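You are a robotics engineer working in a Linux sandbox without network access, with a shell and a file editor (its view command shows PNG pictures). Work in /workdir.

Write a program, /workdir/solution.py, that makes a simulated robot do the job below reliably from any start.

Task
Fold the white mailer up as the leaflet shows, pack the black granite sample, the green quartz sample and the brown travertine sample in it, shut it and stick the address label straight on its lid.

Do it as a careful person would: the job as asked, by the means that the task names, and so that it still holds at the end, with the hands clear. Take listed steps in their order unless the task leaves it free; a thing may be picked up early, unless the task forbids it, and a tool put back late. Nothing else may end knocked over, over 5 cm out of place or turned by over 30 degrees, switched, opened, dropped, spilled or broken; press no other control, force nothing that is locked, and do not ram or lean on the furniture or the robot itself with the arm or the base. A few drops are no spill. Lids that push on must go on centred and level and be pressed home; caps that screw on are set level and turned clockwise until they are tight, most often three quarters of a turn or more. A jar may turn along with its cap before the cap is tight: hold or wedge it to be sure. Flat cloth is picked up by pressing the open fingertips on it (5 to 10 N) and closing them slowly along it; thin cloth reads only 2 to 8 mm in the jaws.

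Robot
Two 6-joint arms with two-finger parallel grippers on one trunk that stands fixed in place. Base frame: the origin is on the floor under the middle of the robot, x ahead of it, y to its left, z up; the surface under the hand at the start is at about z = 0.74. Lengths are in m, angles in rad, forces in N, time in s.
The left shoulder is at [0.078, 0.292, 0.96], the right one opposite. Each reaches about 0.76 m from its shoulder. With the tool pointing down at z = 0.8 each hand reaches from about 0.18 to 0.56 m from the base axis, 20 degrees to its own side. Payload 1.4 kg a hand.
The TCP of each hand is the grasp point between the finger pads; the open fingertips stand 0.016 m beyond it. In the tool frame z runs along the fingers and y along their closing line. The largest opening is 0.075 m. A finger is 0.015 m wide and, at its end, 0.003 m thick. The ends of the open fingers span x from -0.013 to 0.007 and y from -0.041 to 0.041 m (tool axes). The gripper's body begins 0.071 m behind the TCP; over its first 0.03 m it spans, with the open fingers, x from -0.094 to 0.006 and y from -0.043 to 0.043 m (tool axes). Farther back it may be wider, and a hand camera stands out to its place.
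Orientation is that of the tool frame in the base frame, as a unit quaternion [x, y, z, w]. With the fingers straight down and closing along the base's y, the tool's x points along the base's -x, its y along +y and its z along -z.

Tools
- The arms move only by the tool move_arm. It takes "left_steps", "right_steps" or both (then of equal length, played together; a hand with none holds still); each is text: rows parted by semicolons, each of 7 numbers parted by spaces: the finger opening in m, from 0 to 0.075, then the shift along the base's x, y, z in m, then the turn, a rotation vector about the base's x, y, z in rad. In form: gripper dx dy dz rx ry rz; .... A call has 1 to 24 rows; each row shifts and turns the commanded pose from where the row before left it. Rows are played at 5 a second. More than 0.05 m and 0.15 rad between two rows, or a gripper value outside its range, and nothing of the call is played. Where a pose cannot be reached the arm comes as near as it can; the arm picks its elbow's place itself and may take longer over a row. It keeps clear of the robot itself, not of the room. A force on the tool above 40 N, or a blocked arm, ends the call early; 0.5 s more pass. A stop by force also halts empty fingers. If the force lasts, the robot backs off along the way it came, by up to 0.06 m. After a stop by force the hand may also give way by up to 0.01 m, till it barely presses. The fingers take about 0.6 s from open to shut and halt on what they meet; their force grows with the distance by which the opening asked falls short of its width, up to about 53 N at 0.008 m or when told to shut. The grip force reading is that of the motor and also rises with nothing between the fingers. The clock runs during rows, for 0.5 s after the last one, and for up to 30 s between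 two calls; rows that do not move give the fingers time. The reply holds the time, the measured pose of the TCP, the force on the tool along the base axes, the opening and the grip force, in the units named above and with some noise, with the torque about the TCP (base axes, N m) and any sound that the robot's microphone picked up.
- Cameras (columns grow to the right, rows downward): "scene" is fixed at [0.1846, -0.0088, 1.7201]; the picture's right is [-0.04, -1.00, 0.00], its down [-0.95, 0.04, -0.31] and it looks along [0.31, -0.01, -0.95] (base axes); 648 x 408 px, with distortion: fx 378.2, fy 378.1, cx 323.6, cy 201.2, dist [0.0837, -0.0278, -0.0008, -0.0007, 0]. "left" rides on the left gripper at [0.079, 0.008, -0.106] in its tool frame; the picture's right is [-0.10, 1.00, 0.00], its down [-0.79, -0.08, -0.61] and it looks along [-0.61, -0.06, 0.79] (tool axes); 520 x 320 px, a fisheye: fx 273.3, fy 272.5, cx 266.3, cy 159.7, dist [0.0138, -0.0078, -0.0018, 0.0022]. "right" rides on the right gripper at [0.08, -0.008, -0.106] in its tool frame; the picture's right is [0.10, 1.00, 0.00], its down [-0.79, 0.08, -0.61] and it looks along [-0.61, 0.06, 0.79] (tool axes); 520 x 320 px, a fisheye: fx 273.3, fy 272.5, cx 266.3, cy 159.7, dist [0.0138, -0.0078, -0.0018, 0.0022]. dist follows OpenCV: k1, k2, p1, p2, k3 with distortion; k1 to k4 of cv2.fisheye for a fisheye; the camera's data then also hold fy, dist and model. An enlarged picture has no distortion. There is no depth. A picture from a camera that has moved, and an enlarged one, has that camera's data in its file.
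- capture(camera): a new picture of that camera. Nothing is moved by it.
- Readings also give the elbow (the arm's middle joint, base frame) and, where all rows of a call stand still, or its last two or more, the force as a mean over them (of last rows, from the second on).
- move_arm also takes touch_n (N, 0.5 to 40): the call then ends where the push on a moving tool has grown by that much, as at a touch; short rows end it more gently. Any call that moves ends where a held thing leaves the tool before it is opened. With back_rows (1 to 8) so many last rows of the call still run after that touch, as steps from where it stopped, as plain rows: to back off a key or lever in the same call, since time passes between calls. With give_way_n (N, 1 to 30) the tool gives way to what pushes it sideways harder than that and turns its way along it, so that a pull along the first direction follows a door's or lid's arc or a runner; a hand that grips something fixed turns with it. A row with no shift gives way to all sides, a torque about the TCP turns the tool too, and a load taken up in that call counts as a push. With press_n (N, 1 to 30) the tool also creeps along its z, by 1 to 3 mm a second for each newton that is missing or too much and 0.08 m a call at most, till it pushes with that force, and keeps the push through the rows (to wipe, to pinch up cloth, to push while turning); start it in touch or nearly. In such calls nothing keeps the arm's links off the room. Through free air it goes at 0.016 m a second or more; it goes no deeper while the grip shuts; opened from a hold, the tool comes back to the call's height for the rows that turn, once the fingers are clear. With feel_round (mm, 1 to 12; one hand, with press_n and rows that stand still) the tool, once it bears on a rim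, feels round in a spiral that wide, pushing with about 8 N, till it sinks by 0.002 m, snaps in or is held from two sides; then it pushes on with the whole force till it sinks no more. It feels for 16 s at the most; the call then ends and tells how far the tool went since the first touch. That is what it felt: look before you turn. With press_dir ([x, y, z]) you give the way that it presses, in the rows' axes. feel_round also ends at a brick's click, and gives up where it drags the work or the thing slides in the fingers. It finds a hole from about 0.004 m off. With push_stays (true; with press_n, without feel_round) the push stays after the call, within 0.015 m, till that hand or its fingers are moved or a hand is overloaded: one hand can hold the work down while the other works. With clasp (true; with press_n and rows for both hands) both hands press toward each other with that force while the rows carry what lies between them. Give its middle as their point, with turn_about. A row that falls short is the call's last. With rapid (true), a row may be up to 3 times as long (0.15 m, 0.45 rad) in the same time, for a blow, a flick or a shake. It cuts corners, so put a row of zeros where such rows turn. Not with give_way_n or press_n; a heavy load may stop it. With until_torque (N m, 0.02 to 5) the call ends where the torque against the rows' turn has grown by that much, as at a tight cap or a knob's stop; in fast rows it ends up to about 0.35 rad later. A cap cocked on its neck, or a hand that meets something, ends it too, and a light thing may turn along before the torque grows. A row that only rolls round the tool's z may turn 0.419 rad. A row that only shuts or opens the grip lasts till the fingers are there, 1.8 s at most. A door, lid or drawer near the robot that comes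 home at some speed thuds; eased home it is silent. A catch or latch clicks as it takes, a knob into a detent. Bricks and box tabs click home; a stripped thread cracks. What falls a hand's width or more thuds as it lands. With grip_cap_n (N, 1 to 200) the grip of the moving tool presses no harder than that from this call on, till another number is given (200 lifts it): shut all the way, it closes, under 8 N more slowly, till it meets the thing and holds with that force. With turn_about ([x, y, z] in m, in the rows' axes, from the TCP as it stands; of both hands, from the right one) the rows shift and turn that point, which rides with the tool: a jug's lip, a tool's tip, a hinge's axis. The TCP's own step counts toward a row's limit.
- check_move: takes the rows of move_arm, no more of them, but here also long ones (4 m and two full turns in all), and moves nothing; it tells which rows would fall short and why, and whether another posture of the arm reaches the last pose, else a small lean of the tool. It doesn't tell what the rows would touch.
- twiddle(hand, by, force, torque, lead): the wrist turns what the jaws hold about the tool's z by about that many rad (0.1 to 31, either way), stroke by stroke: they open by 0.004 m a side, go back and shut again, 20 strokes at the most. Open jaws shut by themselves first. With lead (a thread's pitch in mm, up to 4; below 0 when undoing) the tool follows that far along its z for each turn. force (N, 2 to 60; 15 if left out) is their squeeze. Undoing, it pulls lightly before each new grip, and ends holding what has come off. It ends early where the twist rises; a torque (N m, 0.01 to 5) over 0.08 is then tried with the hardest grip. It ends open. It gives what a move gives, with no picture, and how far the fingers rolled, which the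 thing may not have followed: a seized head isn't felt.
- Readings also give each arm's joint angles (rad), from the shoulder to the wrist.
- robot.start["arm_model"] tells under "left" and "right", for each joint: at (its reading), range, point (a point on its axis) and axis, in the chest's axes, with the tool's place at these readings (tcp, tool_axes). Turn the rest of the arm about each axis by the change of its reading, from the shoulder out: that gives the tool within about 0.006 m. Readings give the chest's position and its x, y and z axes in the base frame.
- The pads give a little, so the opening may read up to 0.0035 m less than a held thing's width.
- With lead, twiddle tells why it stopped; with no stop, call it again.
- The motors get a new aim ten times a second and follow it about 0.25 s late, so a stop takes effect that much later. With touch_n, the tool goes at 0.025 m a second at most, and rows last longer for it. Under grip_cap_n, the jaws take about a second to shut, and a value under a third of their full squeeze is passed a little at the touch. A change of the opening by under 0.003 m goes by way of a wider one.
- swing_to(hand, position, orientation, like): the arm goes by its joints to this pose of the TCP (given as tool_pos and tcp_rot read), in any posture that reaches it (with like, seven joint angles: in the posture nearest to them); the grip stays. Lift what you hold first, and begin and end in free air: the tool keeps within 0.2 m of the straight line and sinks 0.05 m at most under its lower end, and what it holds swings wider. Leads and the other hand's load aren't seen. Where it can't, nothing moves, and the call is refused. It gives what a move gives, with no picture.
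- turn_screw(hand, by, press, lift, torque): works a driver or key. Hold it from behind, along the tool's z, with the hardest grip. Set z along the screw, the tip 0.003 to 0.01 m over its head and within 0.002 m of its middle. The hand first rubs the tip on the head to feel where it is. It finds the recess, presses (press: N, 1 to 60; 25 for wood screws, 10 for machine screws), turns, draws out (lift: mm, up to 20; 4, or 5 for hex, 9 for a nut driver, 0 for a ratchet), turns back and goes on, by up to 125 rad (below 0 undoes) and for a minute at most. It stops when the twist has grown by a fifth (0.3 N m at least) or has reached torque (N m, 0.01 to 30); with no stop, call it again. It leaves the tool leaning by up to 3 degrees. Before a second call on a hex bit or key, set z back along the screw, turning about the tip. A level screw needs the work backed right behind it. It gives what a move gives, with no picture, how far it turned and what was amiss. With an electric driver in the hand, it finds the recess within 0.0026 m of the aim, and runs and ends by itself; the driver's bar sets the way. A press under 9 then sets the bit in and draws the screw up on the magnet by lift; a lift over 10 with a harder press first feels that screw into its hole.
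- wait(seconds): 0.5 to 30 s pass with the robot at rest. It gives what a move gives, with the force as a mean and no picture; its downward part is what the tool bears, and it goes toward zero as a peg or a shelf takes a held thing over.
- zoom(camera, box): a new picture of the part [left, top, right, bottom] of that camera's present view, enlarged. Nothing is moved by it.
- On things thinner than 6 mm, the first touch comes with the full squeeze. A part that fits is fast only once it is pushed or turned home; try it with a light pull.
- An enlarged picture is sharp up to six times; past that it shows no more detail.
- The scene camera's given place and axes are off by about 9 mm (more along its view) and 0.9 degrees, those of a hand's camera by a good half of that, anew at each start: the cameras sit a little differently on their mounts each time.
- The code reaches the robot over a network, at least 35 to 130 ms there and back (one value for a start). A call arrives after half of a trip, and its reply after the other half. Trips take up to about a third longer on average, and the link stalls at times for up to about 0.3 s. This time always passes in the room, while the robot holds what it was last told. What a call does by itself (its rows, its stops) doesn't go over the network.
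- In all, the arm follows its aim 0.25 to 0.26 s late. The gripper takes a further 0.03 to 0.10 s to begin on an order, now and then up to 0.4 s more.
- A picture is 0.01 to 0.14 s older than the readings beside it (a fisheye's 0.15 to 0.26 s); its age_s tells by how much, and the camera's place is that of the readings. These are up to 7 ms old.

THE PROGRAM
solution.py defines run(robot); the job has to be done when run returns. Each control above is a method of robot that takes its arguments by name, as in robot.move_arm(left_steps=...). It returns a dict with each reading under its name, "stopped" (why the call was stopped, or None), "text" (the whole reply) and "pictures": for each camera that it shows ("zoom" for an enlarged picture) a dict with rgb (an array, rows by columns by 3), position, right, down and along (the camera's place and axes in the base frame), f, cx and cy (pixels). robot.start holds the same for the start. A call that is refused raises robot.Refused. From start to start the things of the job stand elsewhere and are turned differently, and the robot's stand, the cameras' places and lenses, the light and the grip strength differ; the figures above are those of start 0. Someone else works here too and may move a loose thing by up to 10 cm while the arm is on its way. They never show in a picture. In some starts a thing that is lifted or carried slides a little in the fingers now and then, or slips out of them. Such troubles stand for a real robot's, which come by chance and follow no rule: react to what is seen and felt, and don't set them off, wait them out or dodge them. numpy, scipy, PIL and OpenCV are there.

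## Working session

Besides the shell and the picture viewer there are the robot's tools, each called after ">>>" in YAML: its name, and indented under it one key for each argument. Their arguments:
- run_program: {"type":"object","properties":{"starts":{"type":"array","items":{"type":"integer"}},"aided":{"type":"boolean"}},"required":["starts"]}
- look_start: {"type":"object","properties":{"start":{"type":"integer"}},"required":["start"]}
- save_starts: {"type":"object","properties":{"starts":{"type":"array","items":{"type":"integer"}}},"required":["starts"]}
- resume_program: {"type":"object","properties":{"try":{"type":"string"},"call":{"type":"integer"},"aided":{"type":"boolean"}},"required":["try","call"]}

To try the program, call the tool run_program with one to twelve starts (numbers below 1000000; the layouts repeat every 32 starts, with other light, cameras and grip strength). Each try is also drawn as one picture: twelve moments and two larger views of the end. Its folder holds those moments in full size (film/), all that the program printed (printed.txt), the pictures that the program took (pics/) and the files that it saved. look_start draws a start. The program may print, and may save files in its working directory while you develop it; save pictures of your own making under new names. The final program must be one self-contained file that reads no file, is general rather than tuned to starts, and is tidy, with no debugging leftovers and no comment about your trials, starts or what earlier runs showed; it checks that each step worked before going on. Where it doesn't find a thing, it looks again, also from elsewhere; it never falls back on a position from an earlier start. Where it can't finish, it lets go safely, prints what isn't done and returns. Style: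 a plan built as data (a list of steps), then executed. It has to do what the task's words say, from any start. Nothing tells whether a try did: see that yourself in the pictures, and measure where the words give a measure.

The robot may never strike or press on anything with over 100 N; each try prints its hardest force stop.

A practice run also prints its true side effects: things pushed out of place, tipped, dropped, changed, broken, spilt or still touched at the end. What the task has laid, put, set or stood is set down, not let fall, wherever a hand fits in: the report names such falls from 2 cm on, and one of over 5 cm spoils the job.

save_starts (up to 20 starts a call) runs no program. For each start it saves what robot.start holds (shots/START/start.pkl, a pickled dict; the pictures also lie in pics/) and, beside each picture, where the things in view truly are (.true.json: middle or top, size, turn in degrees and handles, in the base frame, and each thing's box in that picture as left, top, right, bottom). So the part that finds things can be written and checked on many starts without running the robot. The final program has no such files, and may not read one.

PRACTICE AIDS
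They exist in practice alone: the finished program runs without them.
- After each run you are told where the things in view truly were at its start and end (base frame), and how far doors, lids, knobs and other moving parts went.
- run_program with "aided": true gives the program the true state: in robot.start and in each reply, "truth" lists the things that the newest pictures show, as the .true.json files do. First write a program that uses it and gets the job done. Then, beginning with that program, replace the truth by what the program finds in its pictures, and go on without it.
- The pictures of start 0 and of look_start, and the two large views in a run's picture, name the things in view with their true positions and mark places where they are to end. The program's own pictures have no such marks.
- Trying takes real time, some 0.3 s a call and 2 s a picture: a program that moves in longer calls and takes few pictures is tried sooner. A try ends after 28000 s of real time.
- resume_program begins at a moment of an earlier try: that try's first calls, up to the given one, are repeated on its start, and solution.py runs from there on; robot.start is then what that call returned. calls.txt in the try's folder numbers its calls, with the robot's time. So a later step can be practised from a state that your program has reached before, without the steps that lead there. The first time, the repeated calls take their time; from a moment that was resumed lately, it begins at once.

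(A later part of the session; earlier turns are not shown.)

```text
truly, at the start (base frame, m): white mailer middle [0.435, -0.004, 0.741], turned -99.0 degrees; black granite sample middle [0.332, 0.168, 0.748], turned -64.0 degrees; white mailer inside top [0.439, -0.004, 0.743], turned -99.0 degrees; green quartz sample middle [0.453, 0.278, 0.748], turned -31.0 degrees; brown travertine sample middle [0.586, 0.218, 0.748], turned 39.0 degrees; address label middle [0.581, -0.343, 0.8], turned -77.0 degrees; white mailer right front ear middle [0.33, -0.092, 0.741], turned to -0.0 degrees (shut 90.0, open 0.0); white mailer front wall middle [0.345, 0.011, 0.741], turned to -0.0 degrees (shut 90.0, open 0.0); white mailer right outer wall middle [0.416, -0.123, 0.741], turned to -0.0 degrees (shut 90.0, open 0.0); white mailer right wall top middle [0.409, -0.163, 0.741], turned to 0.0 degrees (shut 90.0, open 0.0); white mailer right inner wall middle [0.403, -0.203, 0.741], turned to 0.0 degrees (shut 90.0, open 0.0); white mailer left front ear middle [0.362, 0.113, 0.741], turned to -0.0 degrees (shut 90.0, open 0.0); white mailer right back ear middle [0.507, -0.121, 0.741], turned to 0.0 degrees (shut 90.0, open 0.0); white mailer back wall middle [0.525, -0.018, 0.741], turned to -0.0 degrees (shut 90.0, open 0.0); white mailer left outer wall middle [0.454, 0.116, 0.741], turned to -0.0 degrees (shut 90.0, open 0.0); white mailer left wall top middle [0.46, 0.156, 0.741], turned to 0.0 degrees (shut 90.0, open 0.0)
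truly, at the end (base frame, m): white mailer middle [0.386, -0.041, 0.741], turned -93.0 degrees; black granite sample middle [0.357, 0.263, 0.748], turned -6.0 degrees; green quartz sample middle [0.453, 0.278, 0.748], turned -31.0 degrees; brown travertine sample middle [0.586, 0.218, 0.748], turned 39.0 degrees; address label middle [0.581, -0.343, 0.8], turned -77.0 degrees; white mailer left back ear middle [0.423, 0.037, 0.779], turned to 89.6 degrees (shut 90.0, open 0.0); white mailer right outer wall middle [0.381, -0.124, 0.779], turned to 90.3 degrees (shut 90.0, open 0.0); white mailer right inner wall middle [0.382, -0.116, 0.782], turned to 110.0 degrees (shut 90.0, open 0.0); white mailer right front ear middle [0.349, -0.118, 0.779], turned to 90.0 degrees (shut 90.0, open 0.0); white mailer right back ear middle [0.414, -0.122, 0.779], turned to 90.0 degrees (shut 90.0, open 0.0); white mailer right wall top middle [0.381, -0.12, 0.818], turned to 68.9 degrees (shut 90.0, open 0.0); white mailer left outer wall middle [0.394, 0.08, 0.742], turned to 0.6 degrees (shut 90.0, open 0.0); white mailer left front ear middle [0.359, 0.04, 0.779], turned to 91.6 degrees (shut 90.0, open 0.0); white mailer back wall middle [0.443, -0.044, 0.779], turned to 86.3 degrees (shut 90.0, open 0.0); white mailer left wall top middle [0.396, 0.121, 0.742], turned to 0.5 degrees (shut 90.0, open 0.0); white mailer front wall middle [0.33, -0.037, 0.779], turned to 86.5 degrees (shut 90.0, open 0.0)
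truly, parts that move: white mailer right front ear turns from 90 (shut) to 0 (open) degrees: -0 at the start, -2.1 to 141.2 on the way, 90 at the end; white mailer front wall turns from 90 (shut) to 0 (open) degrees: -0 at the start, -0 to 133 on the way, 86.5 at the end; white mailer right outer wall turns from 90 (shut) to 0 (open) degrees: -0 at the start, -6.6 to 92.1 on the way, 90.3 at the end; white mailer right wall top turns from 90 (shut) to 0 (open) degrees: 0 at the start, -11.1 to 99.2 on the way, 68.9 at the end; white mailer right inner wall turns from 90 (shut) to 0 (open) degrees: 0 at the start, -12.1 to 110 on the way, 110 at the end; white mailer left front ear turns from 90 (shut) to 0 (open) degrees: -0 at the start, -0 to 137.2 on the way, 91.6 at the end; white mailer right back ear turns from 90 (shut) to 0 (open) degrees: 0 at the start, -1.2 to 143.2 on the way, 90 at the end; white mailer back wall turns from 90 (shut) to 0 (open) degrees: -0 at the start, -0.8 to 126.6 on the way, 86.3 at the end

start 37: the program ran to its end; ended at 201 s after 139 calls; force stops 1, the hardest at 54 N; side effects: sample box right side is still touched; picture: runs/095_start37/film.png
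truly, at the start (base frame, m): white mailer middle [0.399, -0.021, 0.741], turned -115.0 degrees; black granite sample middle [0.329, 0.248, 0.748], turned -106.0 degrees; white mailer inside top [0.402, -0.023, 0.743], turned -115.0 degrees; green quartz sample middle [0.413, 0.254, 0.748], turned -96.0 degrees; brown travertine sample middle [0.574, 0.156, 0.748], turned 84.0 degrees; address label middle [0.53, -0.264, 0.8], turned -116.0 degrees; white mailer right outer wall middle [0.347, -0.13, 0.741], turned to -0.0 degrees (shut 90.0, open 0.0); white mailer right front ear middle [0.273, -0.077, 0.741], turned to -0.0 degrees (shut 90.0, open 0.0); white mailer right wall top middle [0.33, -0.167, 0.741], turned to 0.0 degrees (shut 90.0, open 0.0); white mailer right inner wall middle [0.313, -0.204, 0.741], turned to 0.0 degrees (shut 90.0, open 0.0); white mailer front wall middle [0.316, 0.018, 0.741], turned to -0.0 degrees (shut 90.0, open 0.0); white mailer right back ear middle [0.436, -0.153, 0.741], turned to 0.0 degrees (shut 90.0, open 0.0); white mailer left front ear middle [0.362, 0.112, 0.741], turned to -0.0 degrees (shut 90.0, open 0.0); white mailer back wall middle [0.482, -0.06, 0.741], turned to -0.0 degrees (shut 90.0, open 0.0); white mailer right lid wing middle [0.52, -0.188, 0.741], turned to 0.0 degrees (shut 90.0, open 0.0); white mailer left outer wall middle [0.45, 0.089, 0.741], turned to -0.0 degrees (shut 90.0, open 0.0)
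truly, at the end (base frame, m): white mailer middle [0.401, -0.063, 0.741], turned -95.0 degrees; black granite sample middle [0.62, 0.244, 0.748], turned 174.0 degrees; white mailer inside top [0.405, -0.063, 0.743], turned -95.0 degrees; green quartz sample middle [0.462, -0.339, 0.748], turned 176.0 degrees; brown travertine sample middle [0.618, 0.149, 0.748], turned 75.0 degrees; address label middle [0.53, -0.264, 0.8], turned -116.0 degrees; white mailer right outer wall middle [0.391, -0.183, 0.741], turned to -0.0 degrees (shut 90.0, open 0.0); white mailer right back ear middle [0.482, -0.174, 0.742], turned to 0.3 degrees (shut 90.0, open 0.0); white mailer right wall top middle [0.387, -0.224, 0.742], turned to 0.9 degrees (shut 90.0, open 0.0); white mailer left front ear middle [0.321, 0.049, 0.742], turned to -0.0 degrees (shut 90.0, open 0.0); white mailer right inner wall middle [0.384, -0.264, 0.742], turned to -0.1 degrees (shut 90.0, open 0.0); white mailer left wall top middle [0.415, 0.099, 0.742], turned to -0.2 degrees (shut 90.0, open 0.0); white mailer left inner wall middle [0.419, 0.139, 0.742], turned to 0.2 degrees (shut 90.0, open 0.0); white mailer left outer wall middle [0.412, 0.058, 0.742], turned to 0.0 degrees (shut 90.0, open 0.0); white mailer back wall middle [0.493, -0.071, 0.741], turned to 0.0 degrees (shut 90.0, open 0.0); white mailer right front ear middle [0.303, -0.158, 0.742], turned to 0.3 degrees (shut 90.0, open 0.0)
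truly, parts that move: white mailer right outer wall turns from 90 (shut) to 0 (open) degrees: -0 at the start, -0 to 0.1 on the way, -0 at the end; white mailer right front ear turns from 90 (shut) to 0 (open) degrees: -0 at the start, -0 to 0.3 on the way, 0.3 at the end; white mailer right wall top turns from 90 (shut) to 0 (open) degrees: 0 at the start, 0 to 1.2 on the way, 0.9 at the end; white mailer right inner wall turns from 90 (shut) to 0 (open) degrees: 0 at the start, -0.1 to 0.2 on the way, -0.1 at the end; white mailer front wall turns from 90 (shut) to 0 (open) degrees: -0 at the start, -0 to -0 on the way, 0 at the end; white mailer right back ear turns from 90 (shut) to 0 (open) degrees: 0 at the start, 0 to 0.3 on the way, 0.3 at the end; white mailer left front ear turns from 90 (shut) to 0 (open) degrees: -0 at the start, -0 to -0 on the way, -0 at the end; white mailer back wall turns from 90 (shut) to 0 (open) degrees: -0 at the start, -0 to -0 on the way, 0 at the end

start 38: the program ran to its end; ended at 208 s after 138 calls; force stops 2, the hardest at 40 N; side effects: sample box is still touched; sample box left inner is still touched; picture: runs/095_start38/film.png
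truly, at the start (base frame, m): white mailer middle [0.32, 0.008, 0.741], turned -87.0 degrees; black granite sample middle [0.232, 0.29, 0.748], turned 50.0 degrees; white mailer inside top [0.324, 0.008, 0.743], turned -87.0 degrees; green quartz sample middle [0.506, 0.253, 0.748], turned -10.0 degrees; brown travertine sample middle [0.363, 0.306, 0.748], turned 4.0 degrees; address label middle [0.436, -0.209, 0.8], turned -68.0 degrees; white mailer left inner wall middle [0.309, 0.21, 0.741], turned to 0.0 degrees (shut 90.0, open 0.0); white mailer left wall top middle [0.311, 0.169, 0.741], turned to 0.0 degrees (shut 90.0, open 0.0); white mailer left outer wall middle [0.314, 0.129, 0.741], turned to -0.0 degrees (shut 90.0, open 0.0); white mailer right front ear middle [0.236, -0.101, 0.741], turned to -0.0 degrees (shut 90.0, open 0.0); white mailer front wall middle [0.229, 0.003, 0.741], turned to -0.0 degrees (shut 90.0, open 0.0); white mailer right outer wall middle [0.327, -0.113, 0.741], turned to -0.0 degrees (shut 90.0, open 0.0); white mailer left front ear middle [0.225, 0.107, 0.741], turned to -0.0 degrees (shut 90.0, open 0.0); white mailer left back ear middle [0.405, 0.116, 0.741], turned to 0.0 degrees (shut 90.0, open 0.0); white mailer right wall top middle [0.329, -0.154, 0.741], turned to 0.0 degrees (shut 90.0, open 0.0); white mailer right back ear middle [0.416, -0.091, 0.741], turned to 0.0 degrees (shut 90.0, open 0.0)
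truly, at the end (base frame, m): white mailer middle [0.326, 0.002, 0.741], turned -87.0 degrees; black granite sample middle [0.58, 0.24, 0.748], turned 85.0 degrees; white mailer inside top [0.33, 0.002, 0.743], turned -87.0 degrees; green quartz sample middle [0.506, 0.253, 0.748], turned -10.0 degrees; brown travertine sample middle [0.567, 0.323, 0.748], turned 94.0 degrees; address label middle [0.436, -0.209, 0.8], turned -68.0 degrees; white mailer left inner wall middle [0.315, 0.204, 0.742], turned to 0.1 degrees (shut 90.0, open 0.0); white mailer right outer wall middle [0.332, -0.119, 0.742], turned to 0.0 degrees (shut 90.0, open 0.0); white mailer left wall top middle [0.317, 0.164, 0.742], turned to -0.1 degrees (shut 90.0, open 0.0); white mailer right front ear middle [0.241, -0.106, 0.742], turned to 0.0 degrees (shut 90.0, open 0.0); white mailer right wall top middle [0.334, -0.159, 0.742], turned to -0.0 degrees (shut 90.0, open 0.0); white mailer left outer wall middle [0.319, 0.123, 0.742], turned to 0.0 degrees (shut 90.0, open 0.0); white mailer right back ear middle [0.421, -0.097, 0.742], turned to 0.0 degrees (shut 90.0, open 0.0); white mailer front wall middle [0.235, -0.003, 0.742], turned to 0.0 degrees (shut 90.0, open 0.0); white mailer back wall middle [0.417, 0.007, 0.741], turned to 0.0 degrees (shut 90.0, open 0.0); white mailer right inner wall middle [0.336, -0.2, 0.742], turned to 0.0 degrees (shut 90.0, open 0.0)
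truly, parts that move: white mailer left inner wall turns from 90 (shut) to 0 (open) degrees: 0 at the start, 0 to 0.1 on the way, 0.1 at the end; white mailer left wall top turns from 90 (shut) to 0 (open) degrees: 0 at the start, -0.1 to 0.7 on the way, -0.1 at the end; white mailer left outer wall turns from 90 (shut) to 0 (open) degrees: -0 at the start, -0 to -0 on the way, 0 at the end; white mailer right front ear turns from 90 (shut) to 0 (open) degrees: -0 at the start, -0 to -0 on the way, 0 at the end; white mailer front wall turns from 90 (shut) to 0 (open) degrees: -0 at the start, -0 to -0 on the way, 0 at the end; white mailer right outer wall turns from 90 (shut) to 0 (open) degrees: -0 at the start, -0 to -0 on the way, 0 at the end; white mailer left front ear turns from 90 (shut) to 0 (open) degrees: -0 at the start, -0 to 0.1 on the way, 0.1 at the end; white mailer left back ear turns from 90 (shut) to 0 (open) degrees: 0 at the start, 0 to 0.1 on the way, 0.1 at the end

start 39: the program ran to its end; ended at 650 s after 389 calls; force stops 0; side effects: sample box right side is still touched; sample box right inner is still touched; sample box right roll is still touched; picture: runs/095_start39/film.png
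truly, at the start (base frame, m): white mailer middle [0.386, 0.015, 0.741], turned -75.0 degrees; black granite sample middle [0.289, 0.298, 0.748], turned 142.0 degrees; white mailer inside top [0.39, 0.016, 0.743], turned -75.0 degrees; green quartz sample middle [0.442, 0.315, 0.748], turned 10.0 degrees; brown travertine sample middle [0.559, 0.231, 0.748], turned -129.0 degrees; address label middle [0.54, -0.223, 0.8], turned -108.0 degrees; white mailer right front ear middle [0.325, -0.109, 0.741], turned to -0.0 degrees (shut 90.0, open 0.0); white mailer left inner wall middle [0.336, 0.21, 0.741], turned to 0.0 degrees (shut 90.0, open 0.0); white mailer front wall middle [0.298, -0.008, 0.741], turned to -0.0 degrees (shut 90.0, open 0.0); white mailer left wall top middle [0.346, 0.171, 0.741], turned to 0.0 degrees (shut 90.0, open 0.0); white mailer right outer wall middle [0.417, -0.103, 0.741], turned to -0.0 degrees (shut 90.0, open 0.0); white mailer right wall top middle [0.427, -0.142, 0.741], turned to 0.0 degrees (shut 90.0, open 0.0); white mailer left outer wall middle [0.356, 0.132, 0.741], turned to -0.0 degrees (shut 90.0, open 0.0); white mailer right inner wall middle [0.437, -0.181, 0.741], turned to 0.0 degrees (shut 90.0, open 0.0); white mailer left back ear middle [0.447, 0.138, 0.741], turned to 0.0 degrees (shut 90.0, open 0.0); white mailer right back ear middle [0.499, -0.063, 0.741], turned to 0.0 degrees (shut 90.0, open 0.0)
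truly, at the end (base frame, m): white mailer middle [0.378, 0.088, 0.741], turned -84.0 degrees; black granite sample middle [0.596, 0.311, 0.748], turned 91.0 degrees; white mailer inside top [0.382, 0.089, 0.743], turned -84.0 degrees; green quartz sample middle [0.635, 0.205, 0.748], turned 81.0 degrees; brown travertine sample middle [0.261, -0.191, 0.748], turned -158.0 degrees; address label middle [0.54, -0.223, 0.8], turned -108.0 degrees; white mailer right outer wall middle [0.387, 0.006, 0.779], turned to 90.2 degrees (shut 90.0, open 0.0); white mailer right inner wall middle [0.386, 0.012, 0.779], turned to 89.4 degrees (shut 90.0, open 0.0); white mailer right back ear middle [0.419, 0.012, 0.779], turned to 89.8 degrees (shut 90.0, open 0.0); white mailer right front ear middle [0.355, 0.005, 0.779], turned to 89.8 degrees (shut 90.0, open 0.0); white mailer right wall top middle [0.387, 0.009, 0.816], turned to 91.0 degrees (shut 90.0, open 0.0); white mailer left wall top middle [0.37, 0.168, 0.818], turned to 69.4 degrees (shut 90.0, open 0.0); white mailer left lid wing middle [0.429, 0.194, 0.868], turned to -0.2 degrees (shut 90.0, open 0.0); white mailer left outer wall middle [0.369, 0.171, 0.779], turned to 89.9 degrees (shut 90.0, open 0.0); white mailer left inner wall middle [0.37, 0.164, 0.782], turned to 109.1 degrees (shut 90.0, open 0.0); white mailer left back ear middle [0.402, 0.172, 0.779], turned to 89.5 degrees (shut 90.0, open 0.0)
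truly, parts that move: white mailer right front ear turns from 90 (shut) to 0 (open) degrees: -0 at the start, -0 to 144.3 on the way, 89.8 at the end; white mailer left inner wall turns from 90 (shut) to 0 (open) degrees: 0 at the start, 0 to 110.1 on the way, 109.1 at the end; white mailer front wall turns from 90 (shut) to 0 (open) degrees: -0 at the start, -0 to 131.5 on the way, 86.4 at the end; white mailer left wall top turns from 90 (shut) to 0 (open) degrees: 0 at the start, -0.1 to 98.3 on the way, 69.4 at the end; white mailer right outer wall turns from 90 (shut) to 0 (open) degrees: -0 at the start, -7.4 to 92.5 on the way, 90.2 at the end; white mailer right wall top turns from 90 (shut) to 0 (open) degrees: 0 at the start, -10.9 to 98.4 on the way, 91 at the end; white mailer left outer wall turns from 90 (shut) to 0 (open) degrees: -0 at the start, -0.2 to 90.4 on the way, 89.9 at the end; white mailer right inner wall turns from 90 (shut) to 0 (open) degrees: 0 at the start, -11.4 to 106.1 on the way, 89.4 at the end

start 40: the program ran to its end; ended at 661 s after 381 calls; force stops 0; side effects: none; picture: runs/095_start40/film.png
truly, at the start (base frame, m): white mailer middle [0.353, -0.057, 0.741], turned -74.0 degrees; black granite sample middle [0.306, 0.256, 0.748], turned -122.0 degrees; white mailer inside top [0.357, -0.056, 0.743], turned -74.0 degrees; green quartz sample middle [0.606, 0.199, 0.748], turned 105.0 degrees; brown travertine sample middle [0.462, 0.224, 0.748], turned -50.0 degrees; address label middle [0.494, -0.294, 0.8], turned -95.0 degrees; white mailer front wall middle [0.265, -0.082, 0.741], turned to -0.0 degrees (shut 90.0, open 0.0); white mailer right front ear middle [0.294, -0.182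, 0.741], turned to -0.0 degrees (shut 90.0, open 0.0); white mailer right outer wall middle [0.385, -0.174, 0.741], turned to -0.0 degrees (shut 90.0, open 0.0); white mailer right wall top middle [0.396, -0.213, 0.741], turned to 0.0 degrees (shut 90.0, open 0.0); white mailer left inner wall middle [0.299, 0.137, 0.741], turned to 0.0 degrees (shut 90.0, open 0.0); white mailer back wall middle [0.441, -0.033, 0.741], turned to -0.0 degrees (shut 90.0, open 0.0); white mailer right back ear middle [0.468, -0.133, 0.741], turned to 0.0 degrees (shut 90.0, open 0.0); white mailer left wall top middle [0.309, 0.099, 0.741], turned to 0.0 degrees (shut 90.0, open 0.0); white mailer left front ear middle [0.238, 0.019, 0.741], turned to -0.0 degrees (shut 90.0, open 0.0); white mailer left outer wall middle [0.32, 0.059, 0.741], turned to -0.0 degrees (shut 90.0, open 0.0)
truly, at the end (base frame, m): white mailer middle [0.386, 0.041, 0.741], turned -85.0 degrees; black granite sample middle [0.594, 0.288, 0.748], turned 179.0 degrees; white mailer inside top [0.39, 0.041, 0.743], turned -85.0 degrees; green quartz sample middle [0.612, 0.2, 0.748], turned 113.0 degrees; brown travertine sample middle [0.651, -0.177, 0.748], turned -77.0 degrees; address label middle [0.494, -0.294, 0.8], turned -95.0 degrees; white mailer right wall top middle [0.393, -0.039, 0.816], turned to 90.9 degrees (shut 90.0, open 0.0); white mailer right front ear middle [0.361, -0.042, 0.779], turned to 89.5 degrees (shut 90.0, open 0.0); white mailer right inner wall middle [0.392, -0.035, 0.779], turned to 88.5 degrees (shut 90.0, open 0.0); white mailer right outer wall middle [0.393, -0.042, 0.779], turned to 89.6 degrees (shut 90.0, open 0.0); white mailer right back ear middle [0.425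, -0.036, 0.779], turned to 89.4 degrees (shut 90.0, open 0.0); white mailer front wall middle [0.33, 0.036, 0.779], turned to 86.5 degrees (shut 90.0, open 0.0); white mailer right lid wing middle [0.458, -0.053, 0.868], turned to 0.2 degrees (shut 90.0, open 0.0); white mailer lid middle [0.45, 0.046, 0.869], turned to -0.2 degrees (shut 90.0, open 0.0); white mailer back wall middle [0.443, 0.046, 0.779], turned to 85.7 degrees (shut 90.0, open 0.0); white mailer left wall top middle [0.379, 0.121, 0.818], turned to 69.4 degrees (shut 90.0, open 0.0)
truly, parts that move: white mailer front wall turns from 90 (shut) to 0 (open) degrees: -0 at the start, -0.5 to 133.2 on the way, 86.5 at the end; white mailer right front ear turns from 90 (shut) to 0 (open) degrees: -0 at the start, -0 to 139.3 on the way, 89.5 at the end; white mailer right outer wall turns from 90 (shut) to 0 (open) degrees: -0 at the start, -0.1 to 91.3 on the way, 89.6 at the end; white mailer right wall top turns from 90 (shut) to 0 (open) degrees: 0 at the start, -0.7 to 99 on the way, 90.9 at the end; white mailer left inner wall turns from 90 (shut) to 0 (open) degrees: 0 at the start, -11.3 to 109.6 on the way, 109.2 at the end; white mailer back wall turns from 90 (shut) to 0 (open) degrees: -0 at the start, -0.8 to 126.8 on the way, 85.7 at the end; white mailer right back ear turns from 90 (shut) to 0 (open) degrees: 0 at the start, 0 to 140.7 on the way, 89.4 at the end; white mailer left wall top turns from 90 (shut) to 0 (open) degrees: 0 at the start, -10.7 to 98.2 on the way, 69.4 at the end

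start 41: the program ran to its end; ended at 516 s after 321 calls; force stops 0; side effects: sample box right side is still touched; sample box right inner is still touched; sample box left front ear is still touched; picture: runs/095_start41/film.png
truly, at the start (base frame, m): white mailer middle [0.41, 0.033, 0.741], turned -120.0 degrees; black granite sample middle [0.316, 0.275, 0.748], turned 27.0 degrees; white mailer inside top [0.414, 0.031, 0.743], turned -120.0 degrees; green quartz sample middle [0.369, 0.367, 0.748], turned 173.0 degrees; brown travertine sample middle [0.517, 0.366, 0.748], turned 66.0 degrees; address label middle [0.597, -0.224, 0.8], turned -107.0 degrees; white mailer left front ear middle [0.383, 0.168, 0.741], turned to -0.0 degrees (shut 90.0, open 0.0); white mailer front wall middle [0.331, 0.078, 0.741], turned to -0.0 degrees (shut 90.0, open 0.0); white mailer left outer wall middle [0.47, 0.138, 0.741], turned to -0.0 degrees (shut 90.0, open 0.0); white mailer left wall top middle [0.49, 0.174, 0.741], turned to 0.0 degrees (shut 90.0, open 0.0); white mailer left inner wall middle [0.51, 0.209, 0.741], turned to 0.0 degrees (shut 90.0, open 0.0); white mailer right inner wall middle [0.31, -0.143, 0.741], turned to 0.0 degrees (shut 90.0, open 0.0); white mailer right front ear middle [0.28, -0.013, 0.741], turned to -0.0 degrees (shut 90.0, open 0.0); white mailer right wall top middle [0.33, -0.108, 0.741], turned to 0.0 degrees (shut 90.0, open 0.0); white mailer left back ear middle [0.54, 0.079, 0.741], turned to 0.0 degrees (shut 90.0, open 0.0); white mailer back wall middle [0.49, -0.012, 0.741], turned to -0.0 degrees (shut 90.0, open 0.0)
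truly, at the end (base frame, m): white mailer middle [0.406, 0.08, 0.742], turned -88.0 degrees; black granite sample middle [0.607, 0.353, 0.748], turned 97.0 degrees; white mailer inside top [0.41, 0.08, 0.743], turned -88.0 degrees; green quartz sample middle [0.609, 0.245, 0.748], turned 84.0 degrees; brown travertine sample middle [0.517, 0.366, 0.748], turned 66.0 degrees; address label middle [0.597, -0.224, 0.8], turned -107.0 degrees; white mailer right back ear middle [0.445, 0.001, 0.781], turned to 89.9 degrees (shut 90.0, open 0.0); white mailer right wall top middle [0.409, 0.0, 0.818], turned to 66.5 degrees (shut 90.0, open 0.0); white mailer left back ear middle [0.438, 0.165, 0.781], turned to 80.0 degrees (shut 90.0, open 0.0); white mailer right inner wall middle [0.409, 0.003, 0.782], turned to 113.4 degrees (shut 90.0, open 0.0); white mailer right outer wall middle [0.409, -0.003, 0.779], turned to 90.3 degrees (shut 90.0, open 0.0); white mailer left front ear middle [0.373, 0.162, 0.777], turned to 81.6 degrees (shut 90.0, open 0.0); white mailer left outer wall middle [0.401, 0.201, 0.742], turned to 0.1 degrees (shut 90.0, open 0.0); white mailer right front ear middle [0.38, -0.001, 0.777], turned to 89.9 degrees (shut 90.0, open 0.0); white mailer right lid wing middle [0.484, -0.017, 0.867], turned to -0.2 degrees (shut 90.0, open 0.0); white mailer left wall top middle [0.399, 0.241, 0.742], turned to 0.6 degrees (shut 90.0, open 0.0)
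truly, parts that move: white mailer left front ear turns from 90 (shut) to 0 (open) degrees: -0 at the start, -0 to 136.9 on the way, 81.6 at the end; white mailer front wall turns from 90 (shut) to 0 (open) degrees: -0 at the start, -0 to 132.5 on the way, 91.2 at the end; white mailer left outer wall turns from 90 (shut) to 0 (open) degrees: -0 at the start, -0.2 to 0.8 on the way, 0.1 at the end; white mailer left wall top turns from 90 (shut) to 0 (open) degrees: 0 at the start, -0.1 to 1.3 on the way, 0.6 at the end; white mailer left inner wall turns from 90 (shut) to 0 (open) degrees: 0 at the start, 0 to 1.3 on the way, 0.6 at the end; white mailer right inner wall turns from 90 (shut) to 0 (open) degrees: 0 at the start, -11.2 to 113.4 on the way, 113.4 at the end; white mailer right front ear turns from 90 (shut) to 0 (open) degrees: -0 at the start, -0.1 to 138.4 on the way, 89.9 at the end; white mailer right wall top turns from 90 (shut) to 0 (open) degrees: 0 at the start, -10.7 to 98.3 on the way, 66.5 at the end

start 43: the program ran to its end; ended at 281 s after 176 calls; force stops 0; side effects: none; picture: runs/095_start43/film.png
truly, at the start (base frame, m): white mailer middle [0.435, -0.011, 0.741], turned -107.0 degrees; black granite sample middle [0.443, 0.299, 0.748], turned 85.0 degrees; white mailer inside top [0.439, -0.013, 0.743], turned -107.0 degrees; green quartz sample middle [0.372, 0.223, 0.748], turned -61.0 degrees; brown travertine sample middle [0.627, 0.273, 0.748], turned -52.0 degrees; address label middle [0.496, -0.266, 0.8], turned -105.0 degrees; white mailer left front ear middle [0.379, 0.115, 0.741], turned to -0.0 degrees (shut 90.0, open 0.0); white mailer left inner wall middle [0.494, 0.182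, 0.741], turned to 0.0 degrees (shut 90.0, open 0.0); white mailer left wall top middle [0.483, 0.143, 0.741], turned to 0.0 degrees (shut 90.0, open 0.0); white mailer left outer wall middle [0.47, 0.104, 0.741], turned to -0.0 degrees (shut 90.0, open 0.0); white mailer front wall middle [0.348, 0.015, 0.741], turned to 0.0 degrees (shut 90.0, open 0.0); white mailer right inner wall middle [0.375, -0.204, 0.741], turned to 0.0 degrees (shut 90.0, open 0.0); label feeder middle [0.531, -0.276, 0.77], turned -105.0 degrees; white mailer left back ear middle [0.552, 0.061, 0.741], turned to 0.0 degrees (shut 90.0, open 0.0); white mailer right wall top middle [0.387, -0.166, 0.741], turned to 0.0 degrees (shut 90.0, open 0.0); white mailer right front ear middle [0.318, -0.084, 0.741], turned to -0.0 degrees (shut 90.0, open 0.0)
truly, at the end (base frame, m): white mailer middle [0.343, 0.146, 0.785], turned -79.0 degrees; black granite sample middle [0.534, 0.283, 0.748], turned 88.0 degrees; white mailer inside top [0.347, 0.146, 0.783], turned -79.0 degrees; green quartz sample middle [0.637, 0.175, 0.748], turned -103.0 degrees; brown travertine sample middle [0.627, 0.273, 0.748], turned -52.0 degrees; address label middle [0.496, -0.266, 0.8], turned -105.0 degrees; white mailer right inner wall middle [0.382, -0.053, 0.784], turned to -1.2 degrees (shut 90.0, open 0.0); white mailer right wall top middle [0.375, -0.013, 0.785], turned to -1.2 degrees (shut 90.0, open 0.0); white mailer right front ear middle [0.354, 0.042, 0.856], turned to -1.4 degrees (shut 90.0, open 0.0); white mailer right outer wall middle [0.367, 0.027, 0.785], turned to -0.0 degrees (shut 90.0, open 0.0); white mailer left inner wall middle [0.305, 0.344, 0.787], turned to 1.0 degrees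 (shut 90.0, open 0.0); white mailer left wall top middle [0.312, 0.304, 0.786], turned to 0.9 degrees (shut 90.0, open 0.0); white mailer right back ear middle [0.431, 0.057, 0.745], turned to -1.1 degrees (shut 90.0, open 0.0); white mailer left front ear middle [0.313, 0.246, 0.856], turned to 0.1 degrees (shut 90.0, open 0.0); white mailer left outer wall middle [0.319, 0.264, 0.785], turned to 0.6 degrees (shut 90.0, open 0.0); white mailer front wall middle [0.334, 0.144, 0.857], turned to 77.0 degrees (shut 90.0, open 0.0)
truly, parts that move: white mailer left front ear turns from 90 (shut) to 0 (open) degrees: -0 at the start, -0 to 0.1 on the way, 0.1 at the end; white mailer left inner wall turns from 90 (shut) to 0 (open) degrees: 0 at the start, 0 to 1.3 on the way, 1 at the end; white mailer left wall top turns from 90 (shut) to 0 (open) degrees: 0 at the start, -0.1 to 1.3 on the way, 0.9 at the end; white mailer left outer wall turns from 90 (shut) to 0 (open) degrees: -0 at the start, -0.1 to 0.7 on the way, 0.6 at the end; white mailer front wall turns from 90 (shut) to 0 (open) degrees: 0 at the start, 0 to 132.1 on the way, 77 at the end; white mailer right inner wall turns from 90 (shut) to 0 (open) degrees: 0 at the start, -11.6 to 10.4 on the way, -1.2 at the end; white mailer left back ear turns from 90 (shut) to 0 (open) degrees: 0 at the start, 0 to 0.5 on the way, 0.4 at the end; white mailer right wall top turns from 90 (shut) to 0 (open) degrees: 0 at the start, -11.1 to 10.3 on the way, -1.2 at the end

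start 45: the program ran to its end; ended at 560 s after 320 calls; force stops 0; side effects: sample box is still touched; picture: runs/095_start45/film.png
truly, at the start (base frame, m): white mailer middle [0.384, 0.168, 0.741], turned -117.0 degrees; black granite sample middle [0.264, 0.34, 0.748], turned 53.0 degrees; white mailer inside top [0.388, 0.166, 0.743], turned -117.0 degrees; green quartz sample middle [0.357, 0.4, 0.748], turned -67.0 degrees; brown travertine sample middle [0.597, 0.297, 0.748], turned -46.0 degrees; address label middle [0.504, -0.147, 0.8], turned -120.0 degrees; white mailer right inner wall middle [0.291, -0.012, 0.741], turned to 0.0 degrees (shut 90.0, open 0.0); white mailer right wall top middle [0.31, 0.024, 0.741], turned to 0.0 degrees (shut 90.0, open 0.0); white mailer right outer wall middle [0.329, 0.06, 0.741], turned to -0.0 degrees (shut 90.0, open 0.0); white mailer right front ear middle [0.256, 0.117, 0.741], turned to -0.0 degrees (shut 90.0, open 0.0); white mailer right back ear middle [0.416, 0.034, 0.741], turned to 0.0 degrees (shut 90.0, open 0.0); white mailer left front ear middle [0.352, 0.301, 0.741], turned to -0.0 degrees (shut 90.0, open 0.0); white mailer front wall middle [0.303, 0.21, 0.741], turned to -0.0 degrees (shut 90.0, open 0.0); white mailer back wall middle [0.466, 0.126, 0.741], turned to -0.0 degrees (shut 90.0, open 0.0); white mailer left outer wall middle [0.44, 0.275, 0.741], turned to -0.0 degrees (shut 90.0, open 0.0); white mailer right lid wing middle [0.499, -0.004, 0.741], turned to 0.0 degrees (shut 90.0, open 0.0)
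truly, at the end (base frame, m): white mailer middle [0.38, -0.072, 0.741], turned -96.0 degrees; black granite sample middle [0.264, 0.34, 0.748], turned 53.0 degrees; white mailer inside top [0.384, -0.072, 0.743], turned -96.0 degrees; green quartz sample middle [0.357, 0.4, 0.748], turned -67.0 degrees; brown travertine sample middle [0.597, 0.297, 0.748], turned -46.0 degrees; address label middle [0.504, -0.147, 0.8], turned -120.0 degrees; white mailer right inner wall middle [0.359, -0.273, 0.741], turned to -1.6 degrees (shut 90.0, open 0.0); white mailer right wall top middle [0.363, -0.233, 0.742], turned to -1.6 degrees (shut 90.0, open 0.0); white mailer left front ear middle [0.345, 0.017, 0.783], turned to 78.9 degrees (shut 90.0, open 0.0); white mailer left back ear middle [0.436, 0.007, 0.784], turned to 79.9 degrees (shut 90.0, open 0.0); white mailer right outer wall middle [0.367, -0.192, 0.742], turned to 0.7 degrees (shut 90.0, open 0.0); white mailer front wall middle [0.314, -0.065, 0.777], turned to 70.9 degrees (shut 90.0, open 0.0); white mailer left outer wall middle [0.392, 0.049, 0.742], turned to 0.0 degrees (shut 90.0, open 0.0); white mailer back wall middle [0.449, -0.079, 0.776], turned to 64.6 degrees (shut 90.0, open 0.0); white mailer right front ear middle [0.328, -0.151, 0.783], turned to 80.8 degrees (shut 90.0, open 0.0); white mailer right back ear middle [0.419, -0.16, 0.784], turned to 82.1 degrees (shut 90.0, open 0.0)
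truly, parts that move: white mailer right inner wall turns from 90 (shut) to 0 (open) degrees: 0 at the start, -11.4 to 10.6 on the way, -1.6 at the end; white mailer right wall top turns from 90 (shut) to 0 (open) degrees: 0 at the start, -10.9 to 10.5 on the way, -1.6 at the end; white mailer right outer wall turns from 90 (shut) to 0 (open) degrees: -0 at the start, -5.4 to 8.5 on the way, 0.7 at the end; white mailer right front ear turns from 90 (shut) to 0 (open) degrees: -0 at the start, -0 to 137.6 on the way, 80.8 at the end; white mailer right back ear turns from 90 (shut) to 0 (open) degrees: 0 at the start, -1.4 to 139.5 on the way, 82.1 at the end; white mailer left front ear turns from 90 (shut) to 0 (open) degrees: -0 at the start, -0 to 134.6 on the way, 78.9 at the end; white mailer front wall turns from 90 (shut) to 0 (open) degrees: -0 at the start, -0 to 131.8 on the way, 70.9 at the end; white mailer back wall turns from 90 (shut) to 0 (open) degrees: -0 at the start, -0.7 to 127.1 on the way, 64.6 at the end

start 46: the program ran to its end; ended at 275 s after 162 calls; force stops 0; side effects: none; picture: runs/095_start46/film.png
truly, at the start (base frame, m): white mailer middle [0.465, -0.046, 0.741], turned -112.0 degrees; black granite sample middle [0.375, 0.166, 0.748], turned 99.0 degrees; white mailer inside top [0.469, -0.047, 0.743], turned -112.0 degrees; green quartz sample middle [0.505, 0.262, 0.748], turned -99.0 degrees; brown travertine sample middle [0.616, 0.197, 0.748], turned -110.0 degrees; address label middle [0.617, -0.303, 0.8], turned -103.0 degrees; white mailer right front ear middle [0.342, -0.108, 0.741], turned to -0.0 degrees (shut 90.0, open 0.0); white mailer front wall middle [0.381, -0.011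, 0.741], turned to -0.0 degrees (shut 90.0, open 0.0); white mailer right outer wall middle [0.419, -0.158, 0.741], turned to -0.0 degrees (shut 90.0, open 0.0); white mailer right wall top middle [0.403, -0.196, 0.741], turned to 0.0 degrees (shut 90.0, open 0.0); white mailer right inner wall middle [0.388, -0.233, 0.741], turned to 0.0 degrees (shut 90.0, open 0.0); white mailer right back ear middle [0.509, -0.176, 0.741], turned to 0.0 degrees (shut 90.0, open 0.0); white mailer left front ear middle [0.421, 0.085, 0.741], turned to -0.0 degrees (shut 90.0, open 0.0); white mailer back wall middle [0.55, -0.081, 0.741], turned to -0.0 degrees (shut 90.0, open 0.0); white mailer left outer wall middle [0.511, 0.066, 0.741], turned to -0.0 degrees (shut 90.0, open 0.0); white mailer left back ear middle [0.588, 0.016, 0.741], turned to 0.0 degrees (shut 90.0, open 0.0)
truly, at the end (base frame, m): white mailer middle [0.372, 0.073, 0.785], turned -79.0 degrees; black granite sample middle [0.654, 0.263, 0.748], turned 86.0 degrees; white mailer inside top [0.375, 0.073, 0.783], turned -79.0 degrees; green quartz sample middle [0.654, 0.115, 0.748], turned -121.0 degrees; brown travertine sample middle [0.616, 0.197, 0.748], turned -110.0 degrees; address label middle [0.617, -0.303, 0.8], turned -103.0 degrees; white mailer right inner wall middle [0.408, -0.126, 0.784], turned to -1.1 degrees (shut 90.0, open 0.0); white mailer right wall top middle [0.402, -0.086, 0.785], turned to -1.1 degrees (shut 90.0, open 0.0); white mailer right front ear middle [0.383, -0.031, 0.856], turned to -0.4 degrees (shut 90.0, open 0.0); white mailer right outer wall middle [0.394, -0.046, 0.785], turned to -0.3 degrees (shut 90.0, open 0.0); white mailer right back ear middle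 [0.458, -0.017, 0.744], turned to -1.1 degrees (shut 90.0, open 0.0); white mailer left inner wall middle [0.336, 0.271, 0.787], turned to 1.0 degrees (shut 90.0, open 0.0); white mailer front wall middle [0.364, 0.071, 0.857], turned to 77.3 degrees (shut 90.0, open 0.0); white mailer right lid wing middle [0.546, 0.004, 0.751], turned to 0.1 degrees (shut 90.0, open 0.0); white mailer left wall top middle [0.342, 0.232, 0.786], turned to 0.9 degrees (shut 90.0, open 0.0); white mailer left front ear middle [0.344, 0.173, 0.856], turned to 0.0 degrees (shut 90.0, open 0.0)
truly, parts that move: white mailer right front ear turns from 90 (shut) to 0 (open) degrees: -0 at the start, -0.4 to -0 on the way, -0.4 at the end; white mailer front wall turns from 90 (shut) to 0 (open) degrees: -0 at the start, -0.2 to 132.5 on the way, 77.3 at the end; white mailer right outer wall turns from 90 (shut) to 0 (open) degrees: -0 at the start, -7.3 to 8.5 on the way, -0.3 at the end; white mailer right wall top turns from 90 (shut) to 0 (open) degrees: 0 at the start, -11 to 10.3 on the way, -1.1 at the end; white mailer right inner wall turns from 90 (shut) to 0 (open) degrees: 0 at the start, -11.5 to 10.5 on the way, -1.1 at the end; white mailer right back ear turns from 90 (shut) to 0 (open) degrees: 0 at the start, -1.4 to 0.2 on the way, -1.1 at the end; white mailer left front ear turns from 90 (shut) to 0 (open) degrees: -0 at the start, -0 to 0.1 on the way, 0 at the end; white mailer back wall turns from 90 (shut) to 0 (open) degrees: -0 at the start, -0.8 to 127.2 on the way, 57.6 at the end
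```

```bash
cd /workdir; for s in 32 33 34 35 37 38 39 40 41 43 45 46; do echo "--- $s"; grep -E "TROUBLE|FAILED|Error" runs/095_start$s/log.txt | cut -c1-230; done
```

```text
--- 32
[314 535s] TROUBLE the left hand does not get under the card raise_side:244 get_under:97
[372 640s] TROUBLE the left hand does not get under the card raise_side:244 get_under:97
--- 33
[124 223s] TROUBLE a wall has not stayed up fold_ends:183 require:11
[136 236s] TROUBLE a sample is not in sight survey:149 find_stones:138 require:11
--- 34
[181 264s] TROUBLE the right hand has missed the front wall fold_ends:179 fold_front:136 grip:292
[200 290s] TROUBLE a sample is not in sight survey:149 find_stones:138 require:11
--- 35
[239 409s] look r 0.38 FAILED (401 -45 -90) front=91 back=72 flap=2 LO=10 LBE=84 LFE=80 RO=46 RI=2 RBE=84 RFE=87 | err (-5 -5 -0) back:-6 LO:-9 LBE:+6 LFE:+9 2.0s
[239 409s] TROUBLE the mailer is not in sight lock_side:312 brace_walls:277 approach:61 look:54 require:11
[299 501s] TROUBLE the right side has not clicked home lock_side:326 require:11
--- 37
[77 112s] TROUBLE a finger has come down on the green quartz sample clear_stones:116 park_stone:106 pick_stone:62 require:11
[138 201s] TROUBLE stopped in row 3 (left hand): the force on the tool passed its limit at 54 N (the readings are from after the  slide_blank:61 <genexpr>:61 slide_once:50 move:48 move:225
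--- 38
[99 148s] TROUBLE stopped in row 4 (left hand): the force on the tool passed its limit at 40 N (the readings are from after the  slide_blank:61 <genexpr>:61 slide_once:43 move:48 move:225
[137 208s] TROUBLE stopped in row 3 (left hand): the force on the tool passed its limit at 40 N (the readings are from after the  slide_blank:61 <genexpr>:61 slide_once:43 move:48 move:225
--- 39
[362 612s] TROUBLE the left side has not clicked home lock_side:326 require:11
[388 648s] look l 0.40 FAILED (378 88 -84) front=86 back=86 LO=90 LT=69 LI=109 LBE=90 LFE=90 RO=90 RT=91 RI=89 RBE=90 RFE=90 | err (5 -3 -1) front:-3? back:+3? LO:-34 LT:-67 LI:-24 0.7s
[388 648s] TROUBLE the mailer is not in sight spread_ears:226 approach:61 look:54 require:11
--- 40
[65 98s] TROUBLE stopped in row 1 (left hand): the held thing left the tool; the commanded pose is now the measured one clear_stones:116 park_stone:107 travel:42 travel:265 go:248 move:48 move:225
[365 638s] TROUBLE the left side has not clicked home lock_side:326 require:11
[380 660s] look r 0.37 FAILED (386 41 -85) front=86 back=86 LO=90 LT=69 LI=109 LBE=90 LFE=90 RO=90 RT=91 RI=88 RBE=89 RFE=90 | err (-7 -4 -0) LO:-33? LT:-64 LI:-18? LFE:+7? 0.7s
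[380 660s] TROUBLE the mailer is not in sight spread_ears:225 hold_side:213 approach:61 look:54 require:11
--- 41
[294 478s] TROUBLE the right side has not clicked home lock_side:326 require:11
[320 516s] TROUBLE the right hand has missed the back ear lock_side:312 brace_walls:281 require:11
--- 43
[66 87s] TROUBLE the left hand has missed the black granite sample clear_stones:116 park_stone:106 pick_stone:64 grip:292
[175 275s] look r 0.20 FAILED (343 146 -79) front=77 back=61 | err (32 4 -11)  5.1s
[175 275s] TROUBLE the mailer is not in sight fold_ends:182 set_down:172 look:54 require:11
--- 45
[274 479s] TROUBLE the right hand does not get under the card raise_side:244 get_under:97
[319 560s] TROUBLE the right hand does not get under the card raise_side:244 get_under:97
--- 46
[65 90s] TROUBLE the left hand has missed the black granite sample clear_stones:116 park_stone:106 pick_stone:64 grip:292
[161 269s] look r 0.16 FAILED (372 73 -79) front=77 back=58 flap=2 | err (18 2 -10) back:+2? 5.2s
[161 269s] TROUBLE the mailer is not in sight fold_ends:182 set_down:172 look:54 require:11
```

```bash
cd /workdir; for s in 33 43 46; do echo "--- $s"; grep -B17 -m1 -E "TROUBLE (a wall|the mailer)" runs/095_start$s/log.txt | cut -c1-150; grep -A1 "table (" runs/095_start$s/log.txt | tail -2 | cut -c1-200; done
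```

```text
--- 33
[112 191s]     L (316 209 848) d (2 1 5 -0 -1 2) F (1 3 -1) g2.2
[112 191s]   T  (372 23 820) (98 -38 169) front=77 back=127 lid=8 flap=2 LO=2 LBE=-2
[114 212s]     L (231 169 1035) d (-0 -1 2 -1 -0 0) F (0 2 -0) g2.2
[114 212s]   T  (259 8 935) (-56 -37 46) front=77 back=61 flap=2? LO=-5 LT=-9 LI=-10
[115 215s]     L (404 142 1020) d (-1 -3 4 -0 0 -0) F (-5 -1 -2) g2.2
[115 215s]   T  (414 -7 901) (-91 0 43) front=77 back=61 flap=2? LO=-3 LT=-6 LI=-7
[116 218s]     L (404 145 780) d (-1 0 3 -0 0 -1) F (-2 -2 3) g2.2
[116 218s]   T  (412 -46 751) (-91 -0 4) front=77 back=61 flap=2? LO=2 LT=9 LI=9
[117 219s]     L (405 144 769) d (-0 -1 2 -0 -0 -0) F (-1 -0 1) g2.2
[117 219s]   T  (415 -47 746) (-91 0 3) front=77 back=61 flap=2? LO=2 LT=10 LI=10
[118 220s]     L (405 144 769) d (0 -1 2 -0 0 -0) F (-1 0 0) g30.2
[118 220s]   T  (416 -49 748) (-91 0 3) front=77 back=61 flap=2? LO=2 LT=2 LI=2
[119 222s]     L (406 193 794) d (1 -2 3 -0 -0 0) F (-1 -1 -1) g30.2
[119 222s]   T  (416 -38 761) (-90 -17 2) front=77 back=61 flap=2? LO=2 LT=2 LI=2
[120 223s]     L (403 193 861) d (-2 -2 -0 -0 0 -0) F (-1 -1 -1) g30.2
[120 223s]   T  (436 -38 786) (-89 -53 -0) front=77 back=61 flap=2?
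[124 223s] look l 0.52  (436 -38 -89) front=77 back=61 flap=2 | err (-30 1 0) front:-17 back:-53 4.9s
[124 223s] TROUBLE a wall has not stayed up fold_ends:183 require:11
[57 76s] table (310 -447) (1021 276) leaflet 798 carrier left stones (10 52 -11)
[57 76s]       0 start(432 -78 -91)10 twist(20 0 0)10 topple(310 15 16)11 sides(405 -45 -90)10
--- 43
[163 244s]     R (357 -174 847) d (3 -1 5 0 -2 -2) F (-1 1 1) g2.0
[163 244s]   T  (364 21 820) (92 -38 -169) front=77 back=126 lid=9
[165 264s]     R (264 -153 1034) d (-1 -0 1 0 0 0) F (0 -2 -2) g2.0
[165 264s]   T  (250 11 932) (-110 -38 -46) front=77 back=61 RO=-5 RT=-9 RI=-10
[166 267s]     R (360 -40 1025) d (-15 0 8 2 8 0) F (-6 0 -1) g2.3
[166 267s]   T  (291 86 897) (-75 -15 -51) front=77 back=61 RO=-7 RT=-11 RI=-11
[167 271s]     R (374 -40 781) d (-1 -0 4 1 1 1) F (-2 -1 1) g2.0
[167 271s]   T  (323 146 756) (-75 -7 -4) front=77 back=61 RO=2 RT=9 RI=9
[168 272s]     R (375 -40 768) d (-0 -0 2 1 0 0) F (-3 0 3) g2.0
[168 272s]   T  (326 146 750) (-75 -7 -1) front=77 back=61 RO=2 RT=10 RI=10
[169 273s]     R (374 -40 766) d (-1 -0 -0 0 0 0) F (0 -0 -1) g30.0
[169 273s]   T  (326 150 752) (-75 -7 -2) front=77 back=61 RO=2 RT=2 RI=2
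[170 274s]     R (374 -89 789) d (-1 0 -2 -0 0 0) F (-0 0 -2) g30.0
[170 274s]   T  (340 144 782) (-77 -41 -0) front=77? back=61? RT=-2 RI=-2
[171 275s]     R (375 -90 858) d (-0 -0 -3 -0 -0 0) F (-0 0 -3) g30.0
[171 275s]   T  (343 146 785) (-79 -53 0) front=77 back=61?
[175 275s] look r 0.20 FAILED (343 146 -79) front=77 back=61 | err (32 4 -11)  5.1s
[175 275s] TROUBLE the mailer is not in sight fold_ends:182 set_down:172 look:54 require:11
[74 91s] table (268 -354) (979 369) leaflet 728 carrier right stones (-6 43 -14)
[74 91s]       (450 0 -114) start(450 0 -114)6 twist(20 0 0)10 topple(310 15 -4)10 sides(375 150 -90)7
--- 46
[149 238s]     R (344 -190 847) d (3 0 4 -0 -1 -2) F (-0 0 1) g2.1
[149 238s]   T  (376 2 820) (90 -37 -170) front=77 back=127 lid=8 flap=2
[151 258s]     R (253 -164 1034) d (-0 1 1 1 -0 -0) F (1 -2 0) g2.1
[151 258s]   T  (259 -0 934) (-115 -38 -47) front=77 back=61 flap=2? RO=-5 RT=-9 RI=-10
[152 261s]     R (382 -113 1023) d (-8 2 6 1 6 -0) F (-5 0 -1) g2.1
[152 261s]   T  (329 12 894) (-76 -12 -52) front=77 back=61 flap=2? RO=-7 RT=-10 RI=-11
[153 265s]     R (389 -114 781) d (-1 1 4 1 1 1) F (-3 0 1) g2.1
[153 265s]   T  (349 71 757) (-75 -7 -4) front=77 back=61 flap=2? RO=2 RT=9 RI=9
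[154 265s]     R (390 -114 768) d (0 1 2 0 0 0) F (0 -0 1) g2.1
[154 265s]   T  (352 71 751) (-76 -6 -2) front=77 back=61 flap=2? RO=2 RT=10 RI=10
[155 267s]     R (390 -115 766) d (-0 0 -0 0 -0 -0) F (1 0 -2) g30.2
[155 267s]   T  (353 75 750) (-76 -5 -2) front=77 back=61 flap=2? RO=2 RT=2 RI=2
[156 268s]     R (390 -164 791) d (0 1 -0 0 -0 0) F (2 0 -2) g30.2
[156 268s]   T  (372 73 786) (-79 -53 -0) front=77 back=58 flap=2? RT=-2 RI=-2
[157 269s]     R (389 -164 860) d (-1 0 -1 0 -0 0) F (0 0 -0) g30.2
[157 269s]   T  (372 73 786) (-79 -54 0) front=77 back=58? flap=2?
[161 269s] look r 0.16 FAILED (372 73 -79) front=77 back=58 flap=2 | err (18 2 -10) back:+2? 5.2s
[161 269s] TROUBLE the mailer is not in sight fold_ends:182 set_down:172 look:54 require:11
[73 95s] table (307 -408) (1024 318) leaflet 812 carrier right stones (-14 7 -10)
[73 95s]       0 start(456 -49 -113)10 twist(20 40 0)11 topple(310 0 -8)11 sides(390 75 -90)9
```

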